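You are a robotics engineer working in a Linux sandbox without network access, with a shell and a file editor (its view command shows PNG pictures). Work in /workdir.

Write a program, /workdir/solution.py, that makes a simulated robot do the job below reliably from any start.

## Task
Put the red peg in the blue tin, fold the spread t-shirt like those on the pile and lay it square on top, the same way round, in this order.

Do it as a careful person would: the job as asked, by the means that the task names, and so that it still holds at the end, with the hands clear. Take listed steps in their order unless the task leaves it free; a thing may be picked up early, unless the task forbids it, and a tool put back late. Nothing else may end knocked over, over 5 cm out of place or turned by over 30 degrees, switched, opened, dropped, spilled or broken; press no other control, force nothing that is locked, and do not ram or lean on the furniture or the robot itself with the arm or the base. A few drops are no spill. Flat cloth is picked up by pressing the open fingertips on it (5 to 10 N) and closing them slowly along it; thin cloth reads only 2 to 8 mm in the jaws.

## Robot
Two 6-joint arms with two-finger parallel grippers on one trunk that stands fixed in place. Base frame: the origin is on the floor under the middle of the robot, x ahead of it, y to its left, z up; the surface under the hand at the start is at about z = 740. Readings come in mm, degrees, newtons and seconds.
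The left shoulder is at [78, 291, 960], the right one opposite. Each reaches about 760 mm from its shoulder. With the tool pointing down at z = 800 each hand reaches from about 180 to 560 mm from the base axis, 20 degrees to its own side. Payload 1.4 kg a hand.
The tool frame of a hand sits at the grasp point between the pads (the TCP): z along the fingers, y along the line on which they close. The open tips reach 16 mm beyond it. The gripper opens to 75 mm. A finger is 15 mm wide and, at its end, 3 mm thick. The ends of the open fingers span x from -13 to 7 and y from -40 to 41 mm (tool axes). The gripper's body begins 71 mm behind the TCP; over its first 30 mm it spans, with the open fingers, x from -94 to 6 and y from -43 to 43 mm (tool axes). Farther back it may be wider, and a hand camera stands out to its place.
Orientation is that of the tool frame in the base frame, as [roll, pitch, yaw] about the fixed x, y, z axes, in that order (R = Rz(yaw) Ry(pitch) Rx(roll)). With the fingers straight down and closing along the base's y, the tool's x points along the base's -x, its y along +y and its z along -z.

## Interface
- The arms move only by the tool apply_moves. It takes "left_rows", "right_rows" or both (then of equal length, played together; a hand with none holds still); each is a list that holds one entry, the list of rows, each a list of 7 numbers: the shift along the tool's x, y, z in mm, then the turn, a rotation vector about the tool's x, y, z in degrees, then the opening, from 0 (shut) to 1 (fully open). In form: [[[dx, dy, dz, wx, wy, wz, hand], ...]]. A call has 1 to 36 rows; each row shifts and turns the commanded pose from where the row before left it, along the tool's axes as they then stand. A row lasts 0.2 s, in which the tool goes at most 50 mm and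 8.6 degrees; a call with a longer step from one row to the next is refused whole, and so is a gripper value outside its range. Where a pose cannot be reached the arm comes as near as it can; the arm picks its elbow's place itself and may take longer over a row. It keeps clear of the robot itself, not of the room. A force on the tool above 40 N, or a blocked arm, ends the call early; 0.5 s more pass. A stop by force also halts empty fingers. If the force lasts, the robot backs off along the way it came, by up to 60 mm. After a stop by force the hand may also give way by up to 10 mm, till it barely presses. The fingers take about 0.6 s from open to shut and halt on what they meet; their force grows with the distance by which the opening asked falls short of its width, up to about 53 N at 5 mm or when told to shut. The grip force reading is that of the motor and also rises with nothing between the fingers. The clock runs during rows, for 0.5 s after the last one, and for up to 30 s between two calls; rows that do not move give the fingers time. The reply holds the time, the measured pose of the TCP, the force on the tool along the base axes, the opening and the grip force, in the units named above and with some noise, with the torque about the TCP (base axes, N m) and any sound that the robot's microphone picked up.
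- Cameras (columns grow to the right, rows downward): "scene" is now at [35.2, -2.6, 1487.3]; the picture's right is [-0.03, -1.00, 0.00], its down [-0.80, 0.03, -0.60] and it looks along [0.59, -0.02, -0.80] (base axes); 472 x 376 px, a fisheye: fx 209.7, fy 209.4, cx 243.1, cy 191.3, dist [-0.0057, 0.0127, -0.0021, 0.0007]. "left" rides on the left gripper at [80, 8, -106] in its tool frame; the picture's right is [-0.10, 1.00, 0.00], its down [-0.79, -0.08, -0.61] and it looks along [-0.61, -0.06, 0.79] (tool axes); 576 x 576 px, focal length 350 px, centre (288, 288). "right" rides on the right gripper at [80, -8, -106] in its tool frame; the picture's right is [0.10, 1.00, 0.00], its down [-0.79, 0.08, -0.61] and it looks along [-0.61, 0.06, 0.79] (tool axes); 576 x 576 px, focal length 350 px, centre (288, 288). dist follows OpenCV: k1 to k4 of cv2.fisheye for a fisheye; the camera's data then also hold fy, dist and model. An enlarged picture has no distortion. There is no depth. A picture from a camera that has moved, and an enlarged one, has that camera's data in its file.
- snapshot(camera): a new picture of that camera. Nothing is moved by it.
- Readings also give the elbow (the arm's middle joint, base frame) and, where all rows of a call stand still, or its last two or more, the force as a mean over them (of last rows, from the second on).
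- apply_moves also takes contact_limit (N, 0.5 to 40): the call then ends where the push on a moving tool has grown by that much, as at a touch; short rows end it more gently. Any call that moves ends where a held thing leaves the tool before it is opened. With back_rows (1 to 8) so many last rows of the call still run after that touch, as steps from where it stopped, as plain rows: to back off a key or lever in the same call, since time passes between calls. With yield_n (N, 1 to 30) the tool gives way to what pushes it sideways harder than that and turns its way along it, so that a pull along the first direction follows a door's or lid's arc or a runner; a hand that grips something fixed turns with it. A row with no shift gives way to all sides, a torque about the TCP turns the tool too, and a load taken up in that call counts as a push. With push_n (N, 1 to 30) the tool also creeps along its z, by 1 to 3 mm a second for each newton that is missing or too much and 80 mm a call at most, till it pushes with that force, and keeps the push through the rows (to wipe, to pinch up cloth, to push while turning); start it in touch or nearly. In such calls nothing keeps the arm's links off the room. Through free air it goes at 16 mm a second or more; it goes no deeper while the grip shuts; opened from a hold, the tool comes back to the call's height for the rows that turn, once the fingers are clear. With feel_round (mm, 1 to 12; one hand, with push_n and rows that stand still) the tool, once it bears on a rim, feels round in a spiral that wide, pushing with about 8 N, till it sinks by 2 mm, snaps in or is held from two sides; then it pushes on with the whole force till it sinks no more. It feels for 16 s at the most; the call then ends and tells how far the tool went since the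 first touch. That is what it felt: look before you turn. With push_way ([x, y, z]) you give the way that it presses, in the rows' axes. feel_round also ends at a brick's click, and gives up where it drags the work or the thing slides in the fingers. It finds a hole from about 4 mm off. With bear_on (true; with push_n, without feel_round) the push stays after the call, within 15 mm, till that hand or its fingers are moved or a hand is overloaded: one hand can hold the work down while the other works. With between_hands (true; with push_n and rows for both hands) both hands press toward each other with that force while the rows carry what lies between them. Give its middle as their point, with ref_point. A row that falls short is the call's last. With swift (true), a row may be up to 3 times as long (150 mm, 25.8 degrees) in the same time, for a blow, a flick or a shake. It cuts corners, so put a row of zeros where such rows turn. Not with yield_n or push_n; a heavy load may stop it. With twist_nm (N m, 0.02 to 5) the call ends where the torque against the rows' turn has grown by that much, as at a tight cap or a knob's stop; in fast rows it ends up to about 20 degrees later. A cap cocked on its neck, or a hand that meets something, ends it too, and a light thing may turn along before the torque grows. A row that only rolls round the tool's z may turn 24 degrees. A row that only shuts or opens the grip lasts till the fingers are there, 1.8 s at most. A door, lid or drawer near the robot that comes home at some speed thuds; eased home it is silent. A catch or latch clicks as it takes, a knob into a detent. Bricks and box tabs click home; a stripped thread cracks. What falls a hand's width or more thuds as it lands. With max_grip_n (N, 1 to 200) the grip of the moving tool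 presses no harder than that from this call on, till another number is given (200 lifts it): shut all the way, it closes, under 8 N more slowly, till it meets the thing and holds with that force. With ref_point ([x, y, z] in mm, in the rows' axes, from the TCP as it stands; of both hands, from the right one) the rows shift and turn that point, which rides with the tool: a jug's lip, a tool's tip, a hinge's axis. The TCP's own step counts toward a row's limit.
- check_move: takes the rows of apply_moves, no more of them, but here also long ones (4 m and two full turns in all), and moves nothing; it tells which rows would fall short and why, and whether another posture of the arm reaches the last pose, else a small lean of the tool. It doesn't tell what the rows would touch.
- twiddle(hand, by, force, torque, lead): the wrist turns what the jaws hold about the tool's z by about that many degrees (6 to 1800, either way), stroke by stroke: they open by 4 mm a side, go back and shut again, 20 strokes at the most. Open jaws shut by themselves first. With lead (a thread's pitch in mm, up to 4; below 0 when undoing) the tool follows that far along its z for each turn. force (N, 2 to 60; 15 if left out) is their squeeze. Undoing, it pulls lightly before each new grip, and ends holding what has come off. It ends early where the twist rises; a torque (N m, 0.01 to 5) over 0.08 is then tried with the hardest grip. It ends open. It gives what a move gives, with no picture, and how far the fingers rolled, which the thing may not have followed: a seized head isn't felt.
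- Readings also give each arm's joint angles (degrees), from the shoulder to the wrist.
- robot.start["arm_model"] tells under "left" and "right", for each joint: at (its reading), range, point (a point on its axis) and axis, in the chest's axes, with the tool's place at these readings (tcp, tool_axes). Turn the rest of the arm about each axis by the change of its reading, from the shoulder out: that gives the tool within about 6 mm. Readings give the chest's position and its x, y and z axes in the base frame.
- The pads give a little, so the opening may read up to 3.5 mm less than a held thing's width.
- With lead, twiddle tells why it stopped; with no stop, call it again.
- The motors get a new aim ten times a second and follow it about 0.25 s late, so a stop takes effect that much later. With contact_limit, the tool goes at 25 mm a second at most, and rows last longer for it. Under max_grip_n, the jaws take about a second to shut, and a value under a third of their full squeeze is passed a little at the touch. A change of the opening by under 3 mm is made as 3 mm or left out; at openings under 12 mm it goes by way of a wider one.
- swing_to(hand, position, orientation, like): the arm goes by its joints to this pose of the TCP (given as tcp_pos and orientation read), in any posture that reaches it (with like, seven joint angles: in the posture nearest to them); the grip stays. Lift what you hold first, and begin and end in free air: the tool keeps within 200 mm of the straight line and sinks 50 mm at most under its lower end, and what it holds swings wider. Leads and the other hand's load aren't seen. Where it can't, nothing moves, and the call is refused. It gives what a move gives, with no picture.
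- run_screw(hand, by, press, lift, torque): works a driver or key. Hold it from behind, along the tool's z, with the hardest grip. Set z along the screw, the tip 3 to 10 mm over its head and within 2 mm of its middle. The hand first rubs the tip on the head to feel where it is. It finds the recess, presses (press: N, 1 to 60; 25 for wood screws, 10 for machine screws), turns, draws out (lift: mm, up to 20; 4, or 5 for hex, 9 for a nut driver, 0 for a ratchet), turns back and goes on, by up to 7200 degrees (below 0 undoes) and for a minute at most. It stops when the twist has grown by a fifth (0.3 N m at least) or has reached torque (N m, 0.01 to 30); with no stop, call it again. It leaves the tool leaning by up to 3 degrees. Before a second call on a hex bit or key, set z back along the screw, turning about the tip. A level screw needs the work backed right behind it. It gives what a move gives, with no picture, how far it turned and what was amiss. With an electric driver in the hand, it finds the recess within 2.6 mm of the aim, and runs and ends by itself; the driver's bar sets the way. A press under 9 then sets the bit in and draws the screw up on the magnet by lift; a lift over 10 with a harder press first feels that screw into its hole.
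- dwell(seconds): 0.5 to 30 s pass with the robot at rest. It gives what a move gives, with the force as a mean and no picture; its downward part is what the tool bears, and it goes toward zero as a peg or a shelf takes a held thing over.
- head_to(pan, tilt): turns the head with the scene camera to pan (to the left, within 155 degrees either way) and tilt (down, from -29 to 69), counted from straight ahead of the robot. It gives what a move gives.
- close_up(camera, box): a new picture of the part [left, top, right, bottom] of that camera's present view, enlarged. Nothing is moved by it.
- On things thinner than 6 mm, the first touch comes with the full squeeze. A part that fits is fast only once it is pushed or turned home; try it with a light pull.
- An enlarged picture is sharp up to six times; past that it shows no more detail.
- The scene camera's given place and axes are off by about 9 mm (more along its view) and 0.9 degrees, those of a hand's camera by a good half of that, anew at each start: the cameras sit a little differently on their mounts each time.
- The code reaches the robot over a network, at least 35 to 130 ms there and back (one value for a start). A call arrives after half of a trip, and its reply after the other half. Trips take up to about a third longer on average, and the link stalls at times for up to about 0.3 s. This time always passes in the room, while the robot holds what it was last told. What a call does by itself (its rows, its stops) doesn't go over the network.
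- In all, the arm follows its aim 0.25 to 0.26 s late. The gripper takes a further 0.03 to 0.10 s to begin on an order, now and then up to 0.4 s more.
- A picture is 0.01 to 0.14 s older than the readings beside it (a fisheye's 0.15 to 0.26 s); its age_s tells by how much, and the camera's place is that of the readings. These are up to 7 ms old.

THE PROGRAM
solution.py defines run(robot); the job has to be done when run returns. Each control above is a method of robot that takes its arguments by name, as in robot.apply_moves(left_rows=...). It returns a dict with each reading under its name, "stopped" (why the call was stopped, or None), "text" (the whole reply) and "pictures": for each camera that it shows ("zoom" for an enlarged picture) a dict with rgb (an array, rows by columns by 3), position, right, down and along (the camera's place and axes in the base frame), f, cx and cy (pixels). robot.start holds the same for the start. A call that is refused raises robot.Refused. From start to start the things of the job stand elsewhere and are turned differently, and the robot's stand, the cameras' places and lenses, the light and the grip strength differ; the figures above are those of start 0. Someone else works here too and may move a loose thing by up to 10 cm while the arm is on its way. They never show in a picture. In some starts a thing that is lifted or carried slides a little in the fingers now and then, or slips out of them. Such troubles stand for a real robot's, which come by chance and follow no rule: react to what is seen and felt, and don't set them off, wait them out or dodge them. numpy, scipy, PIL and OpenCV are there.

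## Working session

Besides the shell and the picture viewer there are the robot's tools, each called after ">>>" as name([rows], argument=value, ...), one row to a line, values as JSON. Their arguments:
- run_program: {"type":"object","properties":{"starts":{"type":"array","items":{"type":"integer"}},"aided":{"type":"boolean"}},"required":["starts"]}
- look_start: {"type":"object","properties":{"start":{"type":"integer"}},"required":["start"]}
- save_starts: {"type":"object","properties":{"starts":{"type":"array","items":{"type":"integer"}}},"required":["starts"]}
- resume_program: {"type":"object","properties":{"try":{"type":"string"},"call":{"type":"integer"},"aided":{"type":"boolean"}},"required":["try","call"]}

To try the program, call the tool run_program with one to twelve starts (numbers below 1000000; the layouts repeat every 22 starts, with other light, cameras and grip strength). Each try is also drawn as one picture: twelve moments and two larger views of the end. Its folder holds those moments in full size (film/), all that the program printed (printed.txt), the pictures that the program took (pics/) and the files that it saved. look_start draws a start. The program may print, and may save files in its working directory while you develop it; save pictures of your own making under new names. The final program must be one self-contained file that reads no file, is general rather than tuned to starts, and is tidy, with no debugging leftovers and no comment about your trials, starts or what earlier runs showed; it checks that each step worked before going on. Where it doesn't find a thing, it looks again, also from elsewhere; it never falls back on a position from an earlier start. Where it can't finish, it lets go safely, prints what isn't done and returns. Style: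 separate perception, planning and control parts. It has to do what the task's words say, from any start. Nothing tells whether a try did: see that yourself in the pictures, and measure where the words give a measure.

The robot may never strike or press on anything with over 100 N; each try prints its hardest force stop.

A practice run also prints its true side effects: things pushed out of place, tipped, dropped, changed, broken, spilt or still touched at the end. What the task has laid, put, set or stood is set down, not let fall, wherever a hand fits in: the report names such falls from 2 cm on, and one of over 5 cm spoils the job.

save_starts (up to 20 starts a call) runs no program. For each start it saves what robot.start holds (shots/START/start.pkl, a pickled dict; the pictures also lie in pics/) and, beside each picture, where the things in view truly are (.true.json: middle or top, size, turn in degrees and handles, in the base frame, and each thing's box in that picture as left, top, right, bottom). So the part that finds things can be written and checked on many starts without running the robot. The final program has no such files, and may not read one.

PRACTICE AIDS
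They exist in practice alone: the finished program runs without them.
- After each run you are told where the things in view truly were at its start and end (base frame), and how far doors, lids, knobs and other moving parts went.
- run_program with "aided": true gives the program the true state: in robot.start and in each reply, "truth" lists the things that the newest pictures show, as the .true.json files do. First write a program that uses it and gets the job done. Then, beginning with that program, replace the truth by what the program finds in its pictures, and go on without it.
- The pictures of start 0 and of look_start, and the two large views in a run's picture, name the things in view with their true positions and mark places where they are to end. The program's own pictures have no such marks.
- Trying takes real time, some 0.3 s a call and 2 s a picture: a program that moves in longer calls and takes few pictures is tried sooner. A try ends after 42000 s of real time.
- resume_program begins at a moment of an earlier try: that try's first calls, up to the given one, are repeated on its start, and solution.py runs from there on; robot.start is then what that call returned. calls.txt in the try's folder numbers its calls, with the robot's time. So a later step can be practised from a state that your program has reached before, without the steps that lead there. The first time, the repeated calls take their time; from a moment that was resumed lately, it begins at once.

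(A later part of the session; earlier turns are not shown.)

View /workdir/view/m.png

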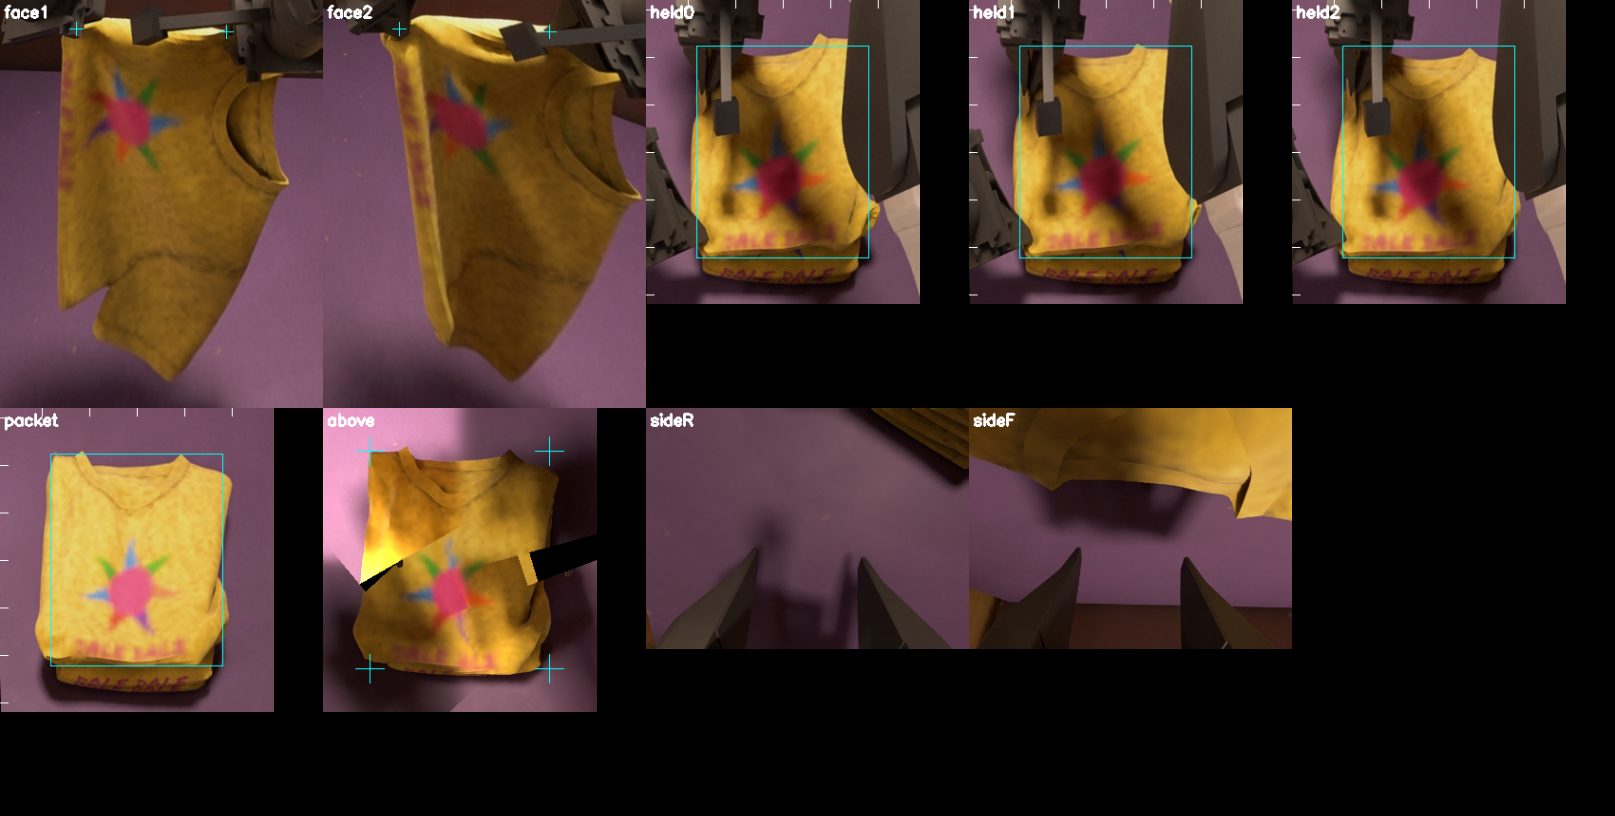

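```bash
cd /workdir; ls; ls dev dev/src; wc -l dev/src/*; cat dev/harness.py
```

```text
dev
pics
runs
shots
solution.py
start0
view
dev:
__pycache__
cal1.pkl
cal1.py
cal2.pkl
cal2.py
cal3.pkl
cal3.py
cal4.pkl
dry.py
fake.py
fitpush.py
harness.py
lib.py
mont.py
motif_test.py
old1
old2
show.py
src
t1.py
t2.py
t3.py

dev/src:
10_base.py
20_perception.py
30_planning.py
40_control.py
50_job.py
  216 dev/src/10_base.py
  395 dev/src/20_perception.py
  464 dev/src/30_planning.py
  195 dev/src/40_control.py
  272 dev/src/50_job.py
 1542 total
"""development wrapper: loads src/*.py, logs to a file, keeps checkpoints"""
import glob,os,pickle,time,sys,types,traceback,numpy as np,cv2
np.set_printoptions(precision=1,suppress=True,linewidth=220,legacy='1.25')
def load():
    m=types.ModuleType('prog');sys.modules['prog']=m
    src=''.join(open(f).read() for f in sorted(glob.glob('/workdir/dev/src/*.py')))
    exec(compile(src,'prog','exec'),m.__dict__);m.T0=time.time();m.JOB=None;m.REC=[];m.NP=0
    import linecache;linecache.cache['prog']=(len(src),None,src.splitlines(True),'prog')
    def fmt(a):
        if isinstance(a,dict): return '{'+' '.join(f'{k[0]}:{fmt(v)}' for k,v in a.items())+'}'
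        if isinstance(a,(tuple,list)): return '('+' '.join(fmt(v) for v in a)+')'
        if isinstance(a,(float,np.floating)): return '%.2f'%a if abs(a)<3 else '%.1f'%a
        return str(a)
    def note(*a):
        with open('log.txt','a') as f: f.write('t=%s w=%.0f '%(m.JOB.rig.reading['clock'] if m.JOB else '',time.time()-m.T0)+' '.join(fmt(v) for v in a)+'\n')
    def peek(job,frame,flat=False,size=270,ratio=.6,name=None,z=748.,slab=None):
        if getattr(m,'DRY',0): return
        u,v=np.meshgrid([-size,size],[-size*ratio,size*ratio]);P=frame.point(u.ravel(),v.ravel(),z)
        if not flat: P=np.r_[P,frame.point(np.array([-size,size]),np.zeros(2),1050)]
        view=job.eyes.scene(P,0);m.NP+=1;rgb=m.LAST
        if flat:
            U,V=np.meshgrid(np.arange(size,-size,-1.),np.arange(size*ratio,-size*ratio,-1.),indexing='ij')
            uv=np.float32(view.pixels(frame.point(U,V,z))-.5);rgb=cv2.remap(rgb,uv[...,0],uv[...,1],cv2.INTER_LINEAR)
            for k in range(-5,6):
                a=int(size+k*50);b=int(size*ratio+k*50);cv2.line(rgb,(0,a),(8,a),(255,255,255));cv2.line(rgb,(b,0),(b,8),(255,255,255))
            if slab is not None:
                c=frame.local(m.slab_corners(slab));cv2.polylines(rgb,[np.int32(np.c_[size*ratio-c[:,1],size-c[:,0]])],True,(0,255,255))
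        cv2.imwrite((name or 'peek%02d'%m.NP)+'.png',rgb[...,::-1])
    def truth(job):
        if getattr(m,'DRY',0) or 'truth' not in job.rig.reading: return ''
        return sorted([(*t['centre'],t['yaw']+90) for t in job.rig.call('snapshot',camera='scene').get('truth',[]) if 'folded' in t['name'] and 'centre' in t],key=lambda t:-t[2])
    m.truth=truth
    def inspect(job,name='above'):
        if getattr(m,'DRY',0): return
        rig,pile=job.rig,job.pile;F=pile.frame.moved(pile.length/2);z=pile.top+18
        if 'truth' in rig.reading:
            T=rig.call('snapshot',camera='scene')['truth'];p=max([t for t in T if 'folded' in t['name'] and 'centre' in t],key=lambda t:t['centre'][2],default=None)
            for t in T:
                if t['name']=='yellow t-shirt' and p:
                    G=m.Frame(np.array(p['centre'][:2]),p['yaw']+90);note('TRUE packet',*[(k,G.local(np.array(t[k])).round().astype(int).tolist()) for k in ('centre','neck','corners','own_corners')],t['top_z'],t['lies_open'],p['centre'][2])
        U,V=np.meshgrid(np.arange(160,-160,-1.),np.arange(144,-144,-1.),indexing='ij');P=F.point(U,V,z);acc=np.zeros(U.shape+(3,));W=np.zeros(U.shape)+1e-30
        for u,v in ((-95,70),(-95,-70),(95,-70),(95,70)):
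            try: rig.travel({'right':m.lookout(job.arms['right'],F.point(u,v,z),250)},75)
            except m.Trouble: continue
            view=job.eyes.hand('right');uv=np.float32(view.pixels(P)-.5);rgb=cv2.remap(m.LAST,uv[...,0],uv[...,1],cv2.INTER_LINEAR)*1.
            ok=(uv.min(-1)>0)&(uv.max(-1)<575)&((uv[...,1]<255)|(abs(uv[...,0]-300)<45)&(uv[...,1]<330));w=ok*np.exp(-((U-u)**2+(V-v)**2)/1500)
            rgb*=200/max(np.percentile(rgb[ok&(abs(U)<100)&(abs(V)<80)][:,0],60),20);acc+=rgb*w[...,None];W+=w
        job.park('right');rgb=np.uint8(np.clip(acc/W[...,None],0,255));c=F.local(m.slab_corners(pile._replace(frame=F.moved(-114.5),length=229,width=189)))
        for a in c: cv2.drawMarker(rgb,(int(144-a[1]),int(160-a[0])),(0,255,255),cv2.MARKER_CROSS,30)
        cv2.imwrite(name+'.png',rgb[...,::-1])
    m.inspect=inspect
    play=m.Rig.play
    def played(self,aims,*a,**k):
        try: play(self,aims,*a,**k)
        except m.Trouble:
            note('STOP',{h:(self.pose(h).tip,self.reading[h+'_contact_force']) for h in aims});raise
        if not getattr(m,'DRY',0):
            with open('track.txt','a') as f:
                for h in aims: print(int(h=='left'),self.reading['clock'],*np.round(np.r_[self.arms[h].solve(self.command[h])[0],self.joints(h),self.sense[h],self.arms[h].loads(self.joints(h)),self.gap(h)],2),file=f)
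    m.Rig.play=played
    call=m.Rig.call
    def logged(self,name,**k):
        t,c=time.time(),self.reading['clock'];r=call(self,name,**k)
        if not getattr(m,'DRY',0):
            extra=[l for l in r['text'].splitlines() if not l.startswith(('left_','right_','clock','chest','head '))]
            with open('calls.log','a') as f: f.write('%s t=%.1f dt=%.1f real=%.0f rows=%s %s\n'%(name,self.reading['clock'],self.reading['clock']-c,time.time()-t,[len(v[0]) for a,v in k.items() if a.endswith('_rows')],' | '.join(extra)[:400]))
        return r
    m.Rig.call=logged
    init=m.View.__init__
    def keep(self,pic): m.LAST=pic['rgb'];init(self,pic)
    m.View.__init__=keep
    m.note=note;m.peek=peek;m.record=lambda *a:(m.REC.append(a),pickle.dump(m.REC,open('rec.pkl','wb')))
    return m
def key(r): return (r['clock'],tuple(r['left_tcp_pos']),tuple(r['right_tcp_pos']))
def save(m,job,name):
    job.rig.call('dwell',seconds=.5)
    r=job.rig.robot;job.rig.robot=None;rd=job.rig.reading;job.rig.reading={k:v for k,v in rd.items() if k!='pictures'}
    pickle.dump(job,open(f'ck_{name}_{rd["clock"]}.pkl','wb'));job.rig.robot=r;m.note('checkpoint',name)
def begin(m,robot):
    if robot.start['clock']<.5: m.JOB=m.Job(robot);return m.JOB,None
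    best=None
    for f in glob.glob('/workdir/runs/*/ck_*.pkl'):
        if abs(float(f.split('_')[-1][:-4])-robot.start['clock'])>1.5: continue
        j=pickle.load(open(f,"rb"));d=sum(np.abs(np.subtract(j.rig.reading[h+'_joint angles'],robot.start[h+'_joint angles'])).sum() for h in m.HANDS)+abs(j.rig.reading['clock']-robot.start['clock'])
        if best is None or d<best[0]: best=(d,j,f)
    d,j,f=best;j.rig.robot=robot;j.rig.reading=robot.start;m.JOB=j;m.note('resumed',f,d)
    return j,f.split('_')[-2]
def steps(m,robot,names):
    job,done=begin(m,robot)
    try:
        for n in names[[x.replace('_','') for x in names].index(done)+1 if done else 0:]:
            getattr(job,n)();save(m,job,n.replace('_',''))
    except Exception as e:
        m.note(traceback.format_exc());print('FAILED',repr(e)[:300])
def start_number():
    import re;return int(re.search(r'start(\d+)',os.getcwd()).group(1))
def pic(f):
    import json;d=json.load(open(f+'.json'));d['rgb']=cv2.imread(f+'.png')[...,::-1].copy();return d
class DryRobot:
    """kinematic stand-in: the joints are where they are aimed; every picture is the given one"""
    def __init__(s,m,job,picture): s.m,s.job,s.pic,s.n,s.rows=m,job,picture,0,0
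    def __getattr__(s,name):
        def call(**k):
            s.n+=1;s.rows+=max([len(v[0]) for a,v in k.items() if a.endswith('_rows') and isinstance(v,list)]+[0])
            return dict(text='',stopped=None,pictures={c:s.pic for c in ('zoom','scene','left','right')})
        return call
def dry_job(m,ck,picture):
    m.Slab.__new__.__defaults__=(0,)
    j=pickle.load(open(glob.glob(ck)[0],'rb'));j.rig.robot=DryRobot(m,j,pic(picture));m.JOB=j;m.DRY=1
    m.Rig.true_joints=lambda s,h:s.aim[h];m.Rig.joints=lambda s,h:s.aim[h]-s.arms[h].error(s.aim[h])
    m.note=lambda *a:print('   ',*a);os.chdir('/tmp');return j
```

```bash
cd /workdir; cat dev/src/10_base.py dev/src/20_perception.py
```

```text
"""Put the red peg in the blue tin, fold the t-shirt and lay it on the pile.

Lengths are in mm and angles in degrees, in the base frame. A hand's pose is the
place of its fingertips and the orientation of its tool frame.
"""
from collections import namedtuple

import cv2
import numpy as np
from scipy.ndimage import gaussian_filter1d
from scipy.optimize import least_squares
from scipy.spatial import cKDTree
from scipy.spatial.transform import Rotation

HANDS = ("left", "right")
TABLE_Z = 740.0
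CLOTH_Z = TABLE_Z + 2.5
FULL_OPENING = 75.0
FINGERTIPS = np.array([3.0, 0.0, 16.0])     # in the tool frame
UP = np.array([0.0, 0.0, 1.0])

Pose = namedtuple("Pose", "tip axes")       # one pose, or a path of stacked poses


class Trouble(Exception):
    """A step cannot be carried out."""


# ======================================================================
# Geometry and kinematics
# ======================================================================

def turn(vector):
    """Rotation matrices of rotation vectors given in degrees."""
    vector = np.asarray(vector, float)
    flat = Rotation.from_rotvec(vector.reshape(-1, 3), degrees=True).as_matrix()
    return flat.reshape(vector.shape + (3,))


def turn_vector(matrix):
    return Rotation.from_matrix(matrix).as_rotvec(degrees=True)


def apply(matrix, vector):
    return np.einsum("...ij,...j->...i", matrix, vector)


def inverse(matrix):
    return np.swapaxes(matrix, -1, -2)


def dot(a, b):
    return np.sum(a * b, -1)


def norm(vector):
    return np.linalg.norm(vector, axis=-1)


def unit(vector):
    return vector / np.maximum(norm(vector), 1e-9)[..., None]


def wrap(angle):
    return (angle + 180) % 360 - 180


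def heading_of(vector):
    return np.degrees(np.arctan2(vector[..., 1], vector[..., 0]))


def toward(heading):
    """Level unit vectors of these headings."""
    angle = np.radians(heading)
    return np.stack([np.cos(angle), np.sin(angle), 0 * angle], -1)


def at_height(points, z):
    points = np.asarray(points, float)[..., :2]
    return np.concatenate([points, np.broadcast_to(z, points.shape[:-1])[..., None]], -1)


def nearest_rotation(matrix):
    left, _, right = np.linalg.svd(matrix)
    return left @ right


def hand_axes(yaw, pitch=0.0, roll=0.0):
    """Fingers down, closing across the heading yaw, then leaned.

    Pitch swings the fingers toward that heading and keeps both tips level;
    roll swings them to the left of it.
    """
    yaw, pitch, roll = (np.asarray(a, float)[..., None] for a in (yaw, pitch, roll))
    return (turn(yaw * UP) @ turn(roll * [1, 0, 0]) @ turn(pitch * [0, -1, 0])
            @ np.diag([-1.0, 1.0, -1.0]))


def resample(points, step):
    """Evenly spaced rows along a polyline; the first three columns give its length."""
    points = np.asarray(points, float)
    along = np.r_[0, np.cumsum(norm(np.diff(points[:, :3], axis=0)))]
    marks = np.linspace(0, along[-1], int(np.ceil(along[-1] / step)) + 1)
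    return np.stack([np.interp(marks, along, column) for column in points.T], 1)


class Frame(namedtuple("Frame", "origin heading")):
    """A level frame: u runs along the heading and v to the left of it."""

    def point(self, u, v, z=CLOTH_Z):
        u, v = np.asarray(u, float)[..., None], np.asarray(v, float)[..., None]
        flat = (np.asarray(self.origin)[..., :2] + u * toward(self.heading)[..., :2]
                + v * toward(self.heading + 90)[..., :2])
        return at_height(flat, z)

    def local(self, points):
        offset = np.asarray(points)[..., :2] - np.asarray(self.origin)[:2]
        return np.stack([offset @ toward(self.heading + a)[:2] for a in (0, 90)], -1)

    def moved(self, u=0.0, v=0.0, by=0.0):
        return Frame(self.point(u, v)[..., :2], self.heading + by)


class Arm:
    """Kinematics of one arm, and how its true joints differ from their readings."""

    USED = [0, 1, 3, 4, 5, 6]       # the readings of the joints that exist
    STRAIGHTEST_ELBOW = 36.0
    LINK_KG = (1.3, 1.0, 0.45, 1.0)

    def __init__(self, start, hand):
        model, chest = start["arm_model"][hand], np.array(start["chest position"])
        self.home = np.array(model["at"])[self.USED]
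        self.limits = np.array(model["range"])[self.USED]
        self.limits[2, 0] = self.STRAIGHTEST_ELBOW
        self.pivots = np.array(model["point"])[self.USED] + chest
        self.hinges = unit(np.array(model["axis"])[self.USED])
        self.axes = nearest_rotation(np.array(model["tool_axes"]).T)
        self.tip = np.array(model["tcp"]) + chest + self.axes @ FINGERTIPS
        self.wrist = self.pivots[5] + self.hinges[5] * dot(
            self.pivots[4] - self.pivots[5], self.hinges[5])
        self.offset = np.zeros(6)       # true angle less reading, without load
        self.sag = np.zeros(6)          # the same for each N m of load

    def chain(self, joints):
        """The hand's pose, and the pivot and axis of every joint."""
        rotation, shift = np.eye(3), np.zeros(joints.shape[:-1] + (3,))
        pivots, hinges = [], []
        for i, (pivot, hinge) in enumerate(zip(self.pivots, self.hinges)):
            pivots.append(apply(rotation, pivot) + shift)
            hinges.append(apply(rotation, hinge) + 0 * shift)
            rotation = rotation @ turn((joints[..., i, None] - self.home[i]) * hinge)
            shift = pivots[-1] - apply(rotation, pivot)
        pose = Pose(apply(rotation, self.tip) + shift, rotation @ self.axes)
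        return pose, np.stack(pivots, -2), np.stack(hinges, -2)

    def pose(self, joints):
        return self.chain(joints)[0]

    def solve(self, pose):
        """Elbow-up joint angles for a pose, and their least distance from a limit."""
        base, shoulder, elbow, knuckle = self.pivots[:4]
        whole = pose.axes @ self.axes.T
        wrist = pose.tip + apply(whole, self.wrist - self.tip)
        pointing = apply(whole, self.hinges[5])
        heading, home_heading = heading_of(wrist - base), heading_of(self.wrist - base)

        def planar(vector, facing=home_heading):
            return vector[..., 2] + 1j * dot(vector, toward(facing))

        upper, fore, last = (planar(b - a) for a, b in (
            (shoulder, elbow), (elbow, knuckle), (knuckle, self.wrist)))
        last_turn = np.angle(planar(pointing, heading) / planar(self.hinges[5]))
        span = (planar(wrist - base, heading) - last * np.exp(1j * last_turn)
                - planar(shoulder - base))
        cosine = (abs(span) ** 2 - abs(upper) ** 2 - abs(fore) ** 2) / (2 * abs(upper * fore))
        bent = abs(fore) * np.exp(1j * np.arccos(np.clip(cosine, -1, 1)))
        upper_now = span / (abs(upper) + bent)
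        turns = np.degrees(np.stack(np.broadcast_arrays(
            0, np.angle(upper_now / upper), np.angle(upper_now * bent / fore), last_turn), -1))
        across = toward(home_heading + 90)
        swivel = wrap(heading - home_heading)
        rest = inverse(turn(swivel[..., None] * UP) @ turn(turns[..., 3:] * across)) @ whole
        fifth, sixth = self.hinges[4:]
        side = np.cross(fifth, sixth)
        leaned = apply(rest, sixth)
        lean = np.degrees(np.arctan2(leaned @ side, leaned @ sixth))
        rolled = apply(inverse(turn(lean[..., None] * fifth)) @ rest, fifth)
        roll = np.degrees(np.arctan2(rolled @ np.cross(sixth, fifth), rolled @ fifth))
        joints = wrap(self.home + np.concatenate([
            swivel[..., None] * np.sign(self.hinges[0, 2]),
            np.diff(turns, axis=-1) * np.sign(self.hinges[1:4] @ across),
            lean[..., None], roll[..., None]], -1))
        margin = np.minimum(joints - self.limits[:, 0], self.limits[:, 1] - joints).min(-1)
        return joints, margin - 100 * np.maximum(abs(cosine) - 1, 0)

    def loads(self, joints):
        """Roughly the torque of the arm's own weight about each joint, in N m."""
        pose, pivots, hinges = self.chain(joints)
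        places = ((pivots[..., 1, :] + pivots[..., 2, :]) / 2,
                  (pivots[..., 2, :] + pivots[..., 3, :]) / 2,
                  pivots[..., 4, :], pivots[..., 5, :] + 40 * pose.axes[..., 2])
        torque = 0
        for place, kg, last in zip(places, self.LINK_KG, (1, 2, 3, 5)):
            lever = place[..., None, :] - pivots
            torque = torque + dot(np.cross(lever, -9.81e-3 * kg * UP), hinges) * (np.arange(6) <= last)
        return torque

    def error(self, joints):
        """True joint angles less their readings."""
        return self.offset + self.sag * self.loads(joints)

    def bearing(self, points):
        """Heading from the arm's base to these points."""
        return heading_of(np.asarray(points)[..., :2] - self.pivots[0, :2])


# ======================================================================
# Perception
# ======================================================================

def robust_fit(residuals, spread, scales):
    """Parameters that make the residuals small, whatever their outliers.

    Each parameter is held near zero by its spread; a residual counts as an
    outlier beyond the scale, which is stepped through from coarse to fine.
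    """
    spread = np.asarray(spread, float)
    x, steps = np.zeros(len(spread)), np.eye(len(spread))
    for scale in scales:
        misfit = residuals(x * spread)
        slope = np.stack([residuals((x + 0.01 * s) * spread) - misfit for s in steps], 1) / 0.01
        weight = 0.25 / (scale ** 2 + misfit ** 2)
        x -= np.linalg.solve(slope.T @ (slope * weight[:, None]) + steps,
                             slope.T @ (weight * misfit) + x)
    return x * spread


def meet_level(origin, rays, z):
    """Where rays from an origin meet the level z."""
    return origin + rays * ((z - origin[..., 2]) / np.minimum(rays[..., 2], -0.02))[..., None]


def grown(mask, size):
    return cv2.dilate(mask.astype(np.uint8), np.ones((size, size))) > 0


def shrunk(mask, size):
    return cv2.erode(mask.astype(np.uint8), np.ones((size, size))) > 0


def blobs(mask):
    """The borders of a mask's patches, in pixels, largest first."""
    found = cv2.findContours(mask.astype(np.uint8), cv2.RETR_EXTERNAL, cv2.CHAIN_APPROX_NONE)[0]
    found = sorted(found, key=cv2.contourArea, reverse=True)
    return [border[:, 0] + 0.5 for border in found if len(border) > 12]


def area_of(polygon):
    return cv2.contourArea(np.float32(polygon[:, :2]))


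def centroid_of(polygon):
    moments = cv2.moments(np.float32(polygon[:, :2]))
    return np.array([moments["m10"], moments["m01"]]) / moments["m00"]


class View:
    """An undistorted picture, sorted into colours, with its camera's place and axes."""

    def __init__(self, picture):
        self.origin = np.array(picture["position"], float)
        self.axes = nearest_rotation(np.c_[picture["right"], picture["down"], picture["along"]])
        self.focal, self.centre = picture["f"], np.array([picture["cx"], picture["cy"]])
        r, g, b = cv2.split(cv2.GaussianBlur(np.float32(picture["rgb"]), (0, 0), 1.0))
        self.brightness, self.tints = g, np.dstack([r, g, b]) / (r + g + b + 10)[..., None]
        yellow_from = np.minimum(0.15 * (g + b + 20), 0.6 * (255 - b) + 4)
        self.cloth = (g - b > yellow_from) & (g > 0.5 * r) & (r > 35)
        self.table = (b - g > 0.02 * (g + b + 20)) & (r > 1.15 * g) & (b > 0.6 * r) & (r > 25)
        self.red = (r > 1.9 * g) & (r > 1.6 * b) & (r > 50) & (b > 0.55 * g)
        self.blue = (b > 1.25 * r) & (b > 1.1 * g) & (b > 20)

    def rays(self, pixels):
        """Directions in the camera's own axes."""
        return at_height((pixels - self.centre) / self.focal, 1.0)

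    def on_level(self, pixels, z):
        return meet_level(self.origin, self.rays(pixels) @ self.axes.T, z)

    def pixels(self, points):
        own = (points - self.origin) @ self.axes
        return self.centre + self.focal * own[..., :2] / np.maximum(own[..., 2:], 1.0)

    def covered_by(self, points):
        """Mask of the convex hull of these points."""
        mask = np.zeros(self.cloth.shape, np.uint8)
        hull = cv2.convexHull(np.int32(np.clip(self.pixels(points), -5000, 5000)))
        return cv2.fillConvexPoly(mask, hull, 1) > 0

    def from_above(self, image, frame, z, half, step):
        """An image of this view redrawn on the level z: rows go along u, columns along v."""
        marks = np.arange(-half, half + step / 2, step)
        pixels = np.float32(self.pixels(frame.point(*np.meshgrid(marks, marks, indexing="ij"), z)) - 0.5)
        return cv2.remap(np.float32(image), pixels, None, cv2.INTER_LINEAR, borderMode=cv2.BORDER_REPLICATE)

    def cloth_edge(self, count=400):
        """Pixels where cloth borders on the bare table."""
        edge = self.cloth & ~shrunk(self.cloth, 3) & grown(shrunk(self.table, 3), 9)
        rows, columns = np.nonzero(edge & grown(shrunk(self.cloth, 7), 11))
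        keep = np.linspace(0, len(rows) - 1, min(count, len(rows))).astype(int)
        return np.c_[columns[keep], rows[keep]] + 0.5


def fisheye_pixels(picture, points):
    own = (points - picture["position"]) @ np.c_[picture["right"], picture["down"], picture["along"]]
    angle = np.arctan2(norm(own[:, :2]), own[:, 2])
    angle *= 1 + sum(k * angle ** (2 * i + 2) for i, k in enumerate(picture["dist"]))
    return unit(own[:, :2]) * angle[:, None] * picture["f"] + [picture["cx"], picture["cy"]]


class Outline:
    """A closed curve in a plane that tells how far points lie outside it."""

    def __init__(self, points):
        closed = at_height(np.r_[points, points[:1]], 0)
        self.points = resample(closed, 2.0)[:-1, :2]
        tangent = np.roll(self.points, -2, 0) - np.roll(self.points, 2, 0)
        sense = np.sign(cv2.contourArea(np.float32(self.points), True))
        self.normals = unit(tangent[:, ::-1] * [1, -1]) * sense
        self.tree = cKDTree(self.points)

    def distance(self, points):
        offset = points[..., :2]
        nearest = self.tree.query(offset)[1]
        offset = offset - self.points[nearest]
        across = dot(offset, self.normals[nearest])
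        return np.where(norm(offset) > 3, np.copysign(norm(offset), across), across)


def smoothed(border):
    return gaussian_filter1d(border, 1.2, axis=0, mode="wrap")


def find_table(view):
    """The corners of the table top, as far as it is in view."""
    patches = [b for b in blobs(shrunk(view.table, 5)) if area_of(b) > 600]
    if not patches:
        return None
    hull = cv2.convexHull(np.float32(np.concatenate(patches)))[:, 0]
    return view.on_level(hull, TABLE_Z)


def cloth_borders(view, table):
    """Borders of the patches of cloth on the table, in pixels, largest first."""
    around = np.r_[table, table + 25 * UP, table - [25, 0, 0]]
    return blobs(grown(shrunk(view.cloth & view.covered_by(around), 3), 3))


def shirt_frame(border):
    """The frame of a spread shirt with this border: u from the hem up, v to the left."""
    middle = centroid_of(border)
    tree = cKDTree(border[:, :2])

    def lopsidedness(heading):
        frame = Frame(middle, heading)
        u, v = frame.local(border[::4]).T
        return np.mean(np.minimum(tree.query(frame.point(u, -v)[:, :2])[0], 30))

    heading = min(np.arange(-90, 90, 3.0), key=lopsidedness)
    heading = min(heading + np.arange(-3, 3, 0.25), key=lopsidedness)
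    u, v = Frame(middle, heading).local(border).T
    frame = Frame(middle, wrap(heading + (180 if u[np.argmax(abs(v))] < 0 else 0)))
    return frame.moved(np.percentile(frame.local(border)[:, 0], 6))


class Shirt:
    """A flat shirt's shape, from its border in its own frame, and the place of its print."""

    def __init__(self, border, print_at):
        self.outline, self.print_at = Outline(border), print_at
        u, v = border.T
        self.length, self.half_span = u.max(), np.ptp(v) / 2
        self.half_width = np.median(abs(v[(u > 0.1 * self.length) & (u < 0.4 * self.length)]))

    def shoulder_drop(self, v):
        """How far the shoulders lie below the top of the collar, so far from the middle line."""
        u, across = self.outline.points.T
        return self.length - np.mean(u[(abs(abs(across) - v) < 4) & (u > self.length / 2)])

    def doubled(self, length):
        """The outline when so much of the shirt is left on top and the hem lies under that."""
        border = abs(self.outline.points[:, :1] - self.length + length)
        return Outline(cv2.convexHull(np.float32(np.c_[border, self.outline.points[:, 1]]))[:, 0])


class Motif:
    """The print on the chest, which tells where a shirt lies and which way round."""

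    HALF = 54.0

    def __init__(self, view, frame):
        self.patterns = {step: view.from_above(view.tints, frame, CLOTH_Z, self.HALF, step) for step in (1, 3)}

    def match(self, view, frame, z, reach, step):
        seen = view.from_above(view.tints, frame, z, self.HALF + reach, step)
        scores = cv2.matchTemplate(seen, self.patterns[step], cv2.TM_CCOEFF_NORMED)
        place = np.unravel_index(np.argmax(scores), scores.shape)
        return frame.moved(*(step * np.array(place) - reach)), float(scores[place])

    def locate(self, view, guess, z, reach=60, swing=36):
        """The frame at the middle of the print near a guess, and the likeness, up to 1."""
        best = guess, 0.0
        for step, reach, swing, by in ((3, reach, swing, 6), (1, 5, 6, 1.5), (1, 3, 1, 0.5)):
            best = max((self.match(view, best[0].moved(by=angle), z, reach, step)
                        for angle in np.arange(-swing, swing + by / 2, by)), key=lambda found: found[1])
        return best


# A folded shirt. Its frame lies at the middle of its lower end, and its print so far up from there.
Slab = namedtuple("Slab", "frame length width top print_at")


def slab_corners(slab):
    return slab.frame.point(np.array([0, 1, 1, 0]) * slab.length,
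                            np.array([-0.5, -0.5, 0.5, 0.5]) * slab.width, slab.top)


def slab_middle(slab):
    return slab.frame.point(slab.length / 2, 0, slab.top)


def border_round(view, point):
    """The border of the patch of cloth in which a point lies."""
    pixel = view.pixels(point).tolist()
    return max(blobs(grown(shrunk(view.cloth, 3), 3)),
               key=lambda border: cv2.pointPolygonTest(np.float32(border), pixel, True))


def lower_edge(view, motif, z, across):
    """How far the cloth reaches below the print in the frame motif, at these distances from it."""
    half = 130
    cloth = view.from_above(view.cloth, motif, z, half, 1) > 0.5
    below = cloth[half::-1, np.int32(across) + half]
    return np.median(np.argmin(below, 0))


def measure_slab(view, motif, top):
    """The folded shirt whose print lies in the frame motif."""
    border = border_round(view, motif.point(0, 0, top))
    u, v = motif.local(view.on_level(border, top - 11)).T
    beside = (u > 0.5 * u.min()) & (u < 0.7 * u.max())
    width = np.median(v[beside & (v > 0)]) - np.median(v[beside & (v < 0)])
    print_at = -np.median(u[(u < 0) & (abs(v) < 0.35 * width)])
    return Slab(motif.moved(-print_at), print_at + u.max(), width, top, print_at)


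def find_print(view, border):
    """The pixel at the middle of the print that lies within a border of cloth."""
    inside = cv2.fillPoly(np.zeros(view.cloth.shape, np.uint8), [np.int32(border)], 1) > 0
    depth = cv2.distanceTransform(np.uint8(inside & ~view.cloth), cv2.DIST_L2, 5)
    cores = blobs(depth > max(0.4 * depth.max(), 2))
    return centroid_of(cores[0]) if cores else None


def crossing(sights):
    """The point nearest to the rays through one pixel in each of several views."""
    rays = [unit(view.axes @ view.rays(pixel)) for view, pixel in sights]
    across = [np.eye(3) - np.outer(ray, ray) for ray in rays]
    return np.linalg.solve(sum(across), sum(a @ view.origin for a, (view, _) in zip(across, sights)))


Block = namedtuple("Block", "frame length width height")    # the frame lies at its middle
Tin = namedtuple("Tin", "centre radius height")


def block_corners(block, base=TABLE_Z):
    u, v, z = np.meshgrid([-0.5, 0.5], [-0.5, 0.5], [0, 1])
    return block.frame.point(u * block.length, v * block.width, base + z * block.height).reshape(-1, 3)


def tin_rims(tin):
    circle = at_height(tin.centre, 0) + tin.radius * toward(np.arange(0, 360, 7.5))
    return np.r_[at_height(circle, TABLE_Z), at_height(circle, TABLE_Z + tin.height)]


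def fit_silhouette(sights, corners, spread):
    """Parameters of a convex solid whose silhouettes match the borders seen in views."""
    ways = toward(np.arange(0, 360, 7.5))[:, :2].T
    seen = []
    for view, border in sights:
        outermost = border[np.argmax(border @ ways, 0)]
        inside = np.all((outermost > 3) & (outermost < np.array(view.cloth.shape[::-1]) - 3), 1)
        size = norm(corners(np.zeros(len(spread))).mean(0) - view.origin) / view.focal
        seen.append((view, ways[:, inside], np.max(border @ ways[:, inside], 0), size))

    def misfit(x):
        points = corners(x)
        return 3 * np.concatenate([(np.max(view.pixels(points) @ way, 0) - reach) * size
                                   for view, way, reach, size in seen])

    return robust_fit(misfit, spread, (60, 30, 15, 10, 6, 4, 4, 4))


def fit_block(sights, guess, size_spread, base=TABLE_Z):
    def block(x):
        return Block(guess.frame.moved(*x[:3]), *(np.array(guess[1:]) + x[3:]))

    return block(fit_silhouette(sights, lambda x: block_corners(block(x), base),
                                [20, 20, 15, *size_spread]))


def rough_block(points, height):
    """The smallest box round points on a level, its length the longer side."""
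    middle, (length, width), heading = cv2.minAreaRect(np.float32(points[:, :2]))
    if width > length:
        length, width, heading = width, length, heading + 90
    return Block(Frame(np.array(middle), (heading + 90) % 180 - 90), length, width, height)


def find_peg(view, allowed, base=TABLE_Z):
    """The red peg, lying at this height within the mask allowed."""
    for border in blobs(shrunk(grown(view.red & allowed, 5), 5)):
        peg = rough_block(view.on_level(border, base + 8), 16.0)
        if 45 < peg.length < 110 and 8 < peg.width < 45:
            return fit_block([(view, border)], peg._replace(width=18.0), [8, 3, 1], base)
    return None


def find_tin(view, allowed, known=None):
    """The blue tin within the mask allowed; a known one lends its size."""
    parts = [b for b in blobs(grown(shrunk(view.blue & allowed, 3), 3))
             if area_of(view.on_level(b, TABLE_Z + 25)) > 300]
    if not parts:
        return None
    border = np.concatenate(parts)
    centre, radius = cv2.minEnclosingCircle(np.float32(view.on_level(border, TABLE_Z + 25)[:, :2]))
    if not 30 < radius < 110:
        return None
    size, spread = (known[1:], [0.5, 0.5]) if known else ((0.85 * radius, 40.0), [15, 15])

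    def tin(x):
        return Tin(centre + x[:2], *(size + x[2:]))

    return tin(fit_silhouette([(view, border)], lambda x: tin_rims(tin(x)), [30, 30, *spread]))


Shot = namedtuple("Shot", "joints origin axes view")    # the camera's place in the hand's frame


def fingertip_shift(shots, gap):
    """How far the hand's camera truly sits from its given place, by where the tips show."""
    image = np.max([shot.view.brightness for shot in shots], 0)
    origin, axes, view = np.mean([s.origin for s in shots], 0), shots[0].axes, shots[0].view
    equations, values = [np.eye(3) / 15], [np.zeros(3)]
    for side in (-1, 1):
        tip = np.array([3.0, side * (gap / 2 + 1.7), 0.0]) - origin
        own = tip @ axes
        left, top = np.int32(view.centre + view.focal * own[:2] / own[2]) - [35, 40]
        window = image[top:top + 85, left:left + 70]
        dark, light = np.percentile(window[-15:], 10), np.percentile(window[:8], 10)
        if light < 1.6 * dark:
            return np.zeros(3)
        border = blobs(window < (dark + light) / 2)[0]
        end = border[border[:, 1] < border[:, 1].min() + 1.5].mean(0) + [left, top - 1]
        ray = unit(axes @ view.rays(end))
        equations.append(np.eye(3) - np.outer(ray, ray))
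        values.append(equations[-1] @ tip)
    return np.linalg.lstsq(np.concatenate(equations), np.concatenate(values), rcond=None)[0]


def calibrate(arms, shots, shifts, scene, border):
    """Make the hands' views of the shirt's edge agree with its border in the scene view.

    Sets the arms' joint errors and returns the scene camera's error (shift, turn),
    each hand camera's turn about the fingertips and the misfit left.
    """
    scene_rays = scene.rays(border) @ scene.axes.T
    given = Outline(scene.on_level(border, CLOTH_Z))
    data = {}
    for hand in HANDS:
        rays, owners = [], []
        for i, shot in enumerate(shots[hand]):
            edge = shot.view.cloth_edge(110)
            edge = edge[abs(given.distance(shot.view.on_level(edge, CLOTH_Z))) < 55]
            rays.append(shot.view.rays(edge) @ shot.axes.T)
            owners += [i] * len(edge)
        joints = np.array([shot.joints for shot in shots[hand]])
        origins = np.array([shot.origin for shot in shots[hand]]) + shifts[hand]
        data[hand] = joints, arms[hand].loads(joints), origins, np.concatenate(rays), owners

    def unpack(x):
        for hand, own in zip(HANDS, x[6:].reshape(2, -1)):
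            arms[hand].offset, arms[hand].sag = own[:6], np.r_[0, own[6:10], 0]
            yield hand, turn(own[10:])

    def misfit(x):
        outline = Outline(meet_level(scene.origin + x[:3], scene_rays @ turn(x[3:6]).T, CLOTH_Z))
        parts = []
        for hand, mount in unpack(x):
            arm, (joints, loads, origins, rays, owners) = arms[hand], data[hand]
            pose = arm.pose(joints + arm.offset + arm.sag * loads)
            eye = (pose.tip + apply(pose.axes @ mount, origins))[owners]
            points = meet_level(eye, apply((pose.axes @ mount)[owners], rays), CLOTH_Z)
            blur = 0.5 + norm(points - eye) ** 2 / (eye[:, 2] - CLOTH_Z) / 600
            parts.append(outline.distance(points) / blur)
        return np.concatenate(parts)

    per_hand = [1, 1, 1, 2.5, 2.5, 2.5] + [0.12, 0.15, 0.8, 0.8] + [0.4] * 3
    x = robust_fit(misfit, [6] * 3 + [0.6] * 3 + per_hand * 2, (20, 20, 10, 10, 5, 5, 3, 2, 2, 2))
    return x[:6], dict(unpack(x)), np.median(abs(misfit(x)))
```

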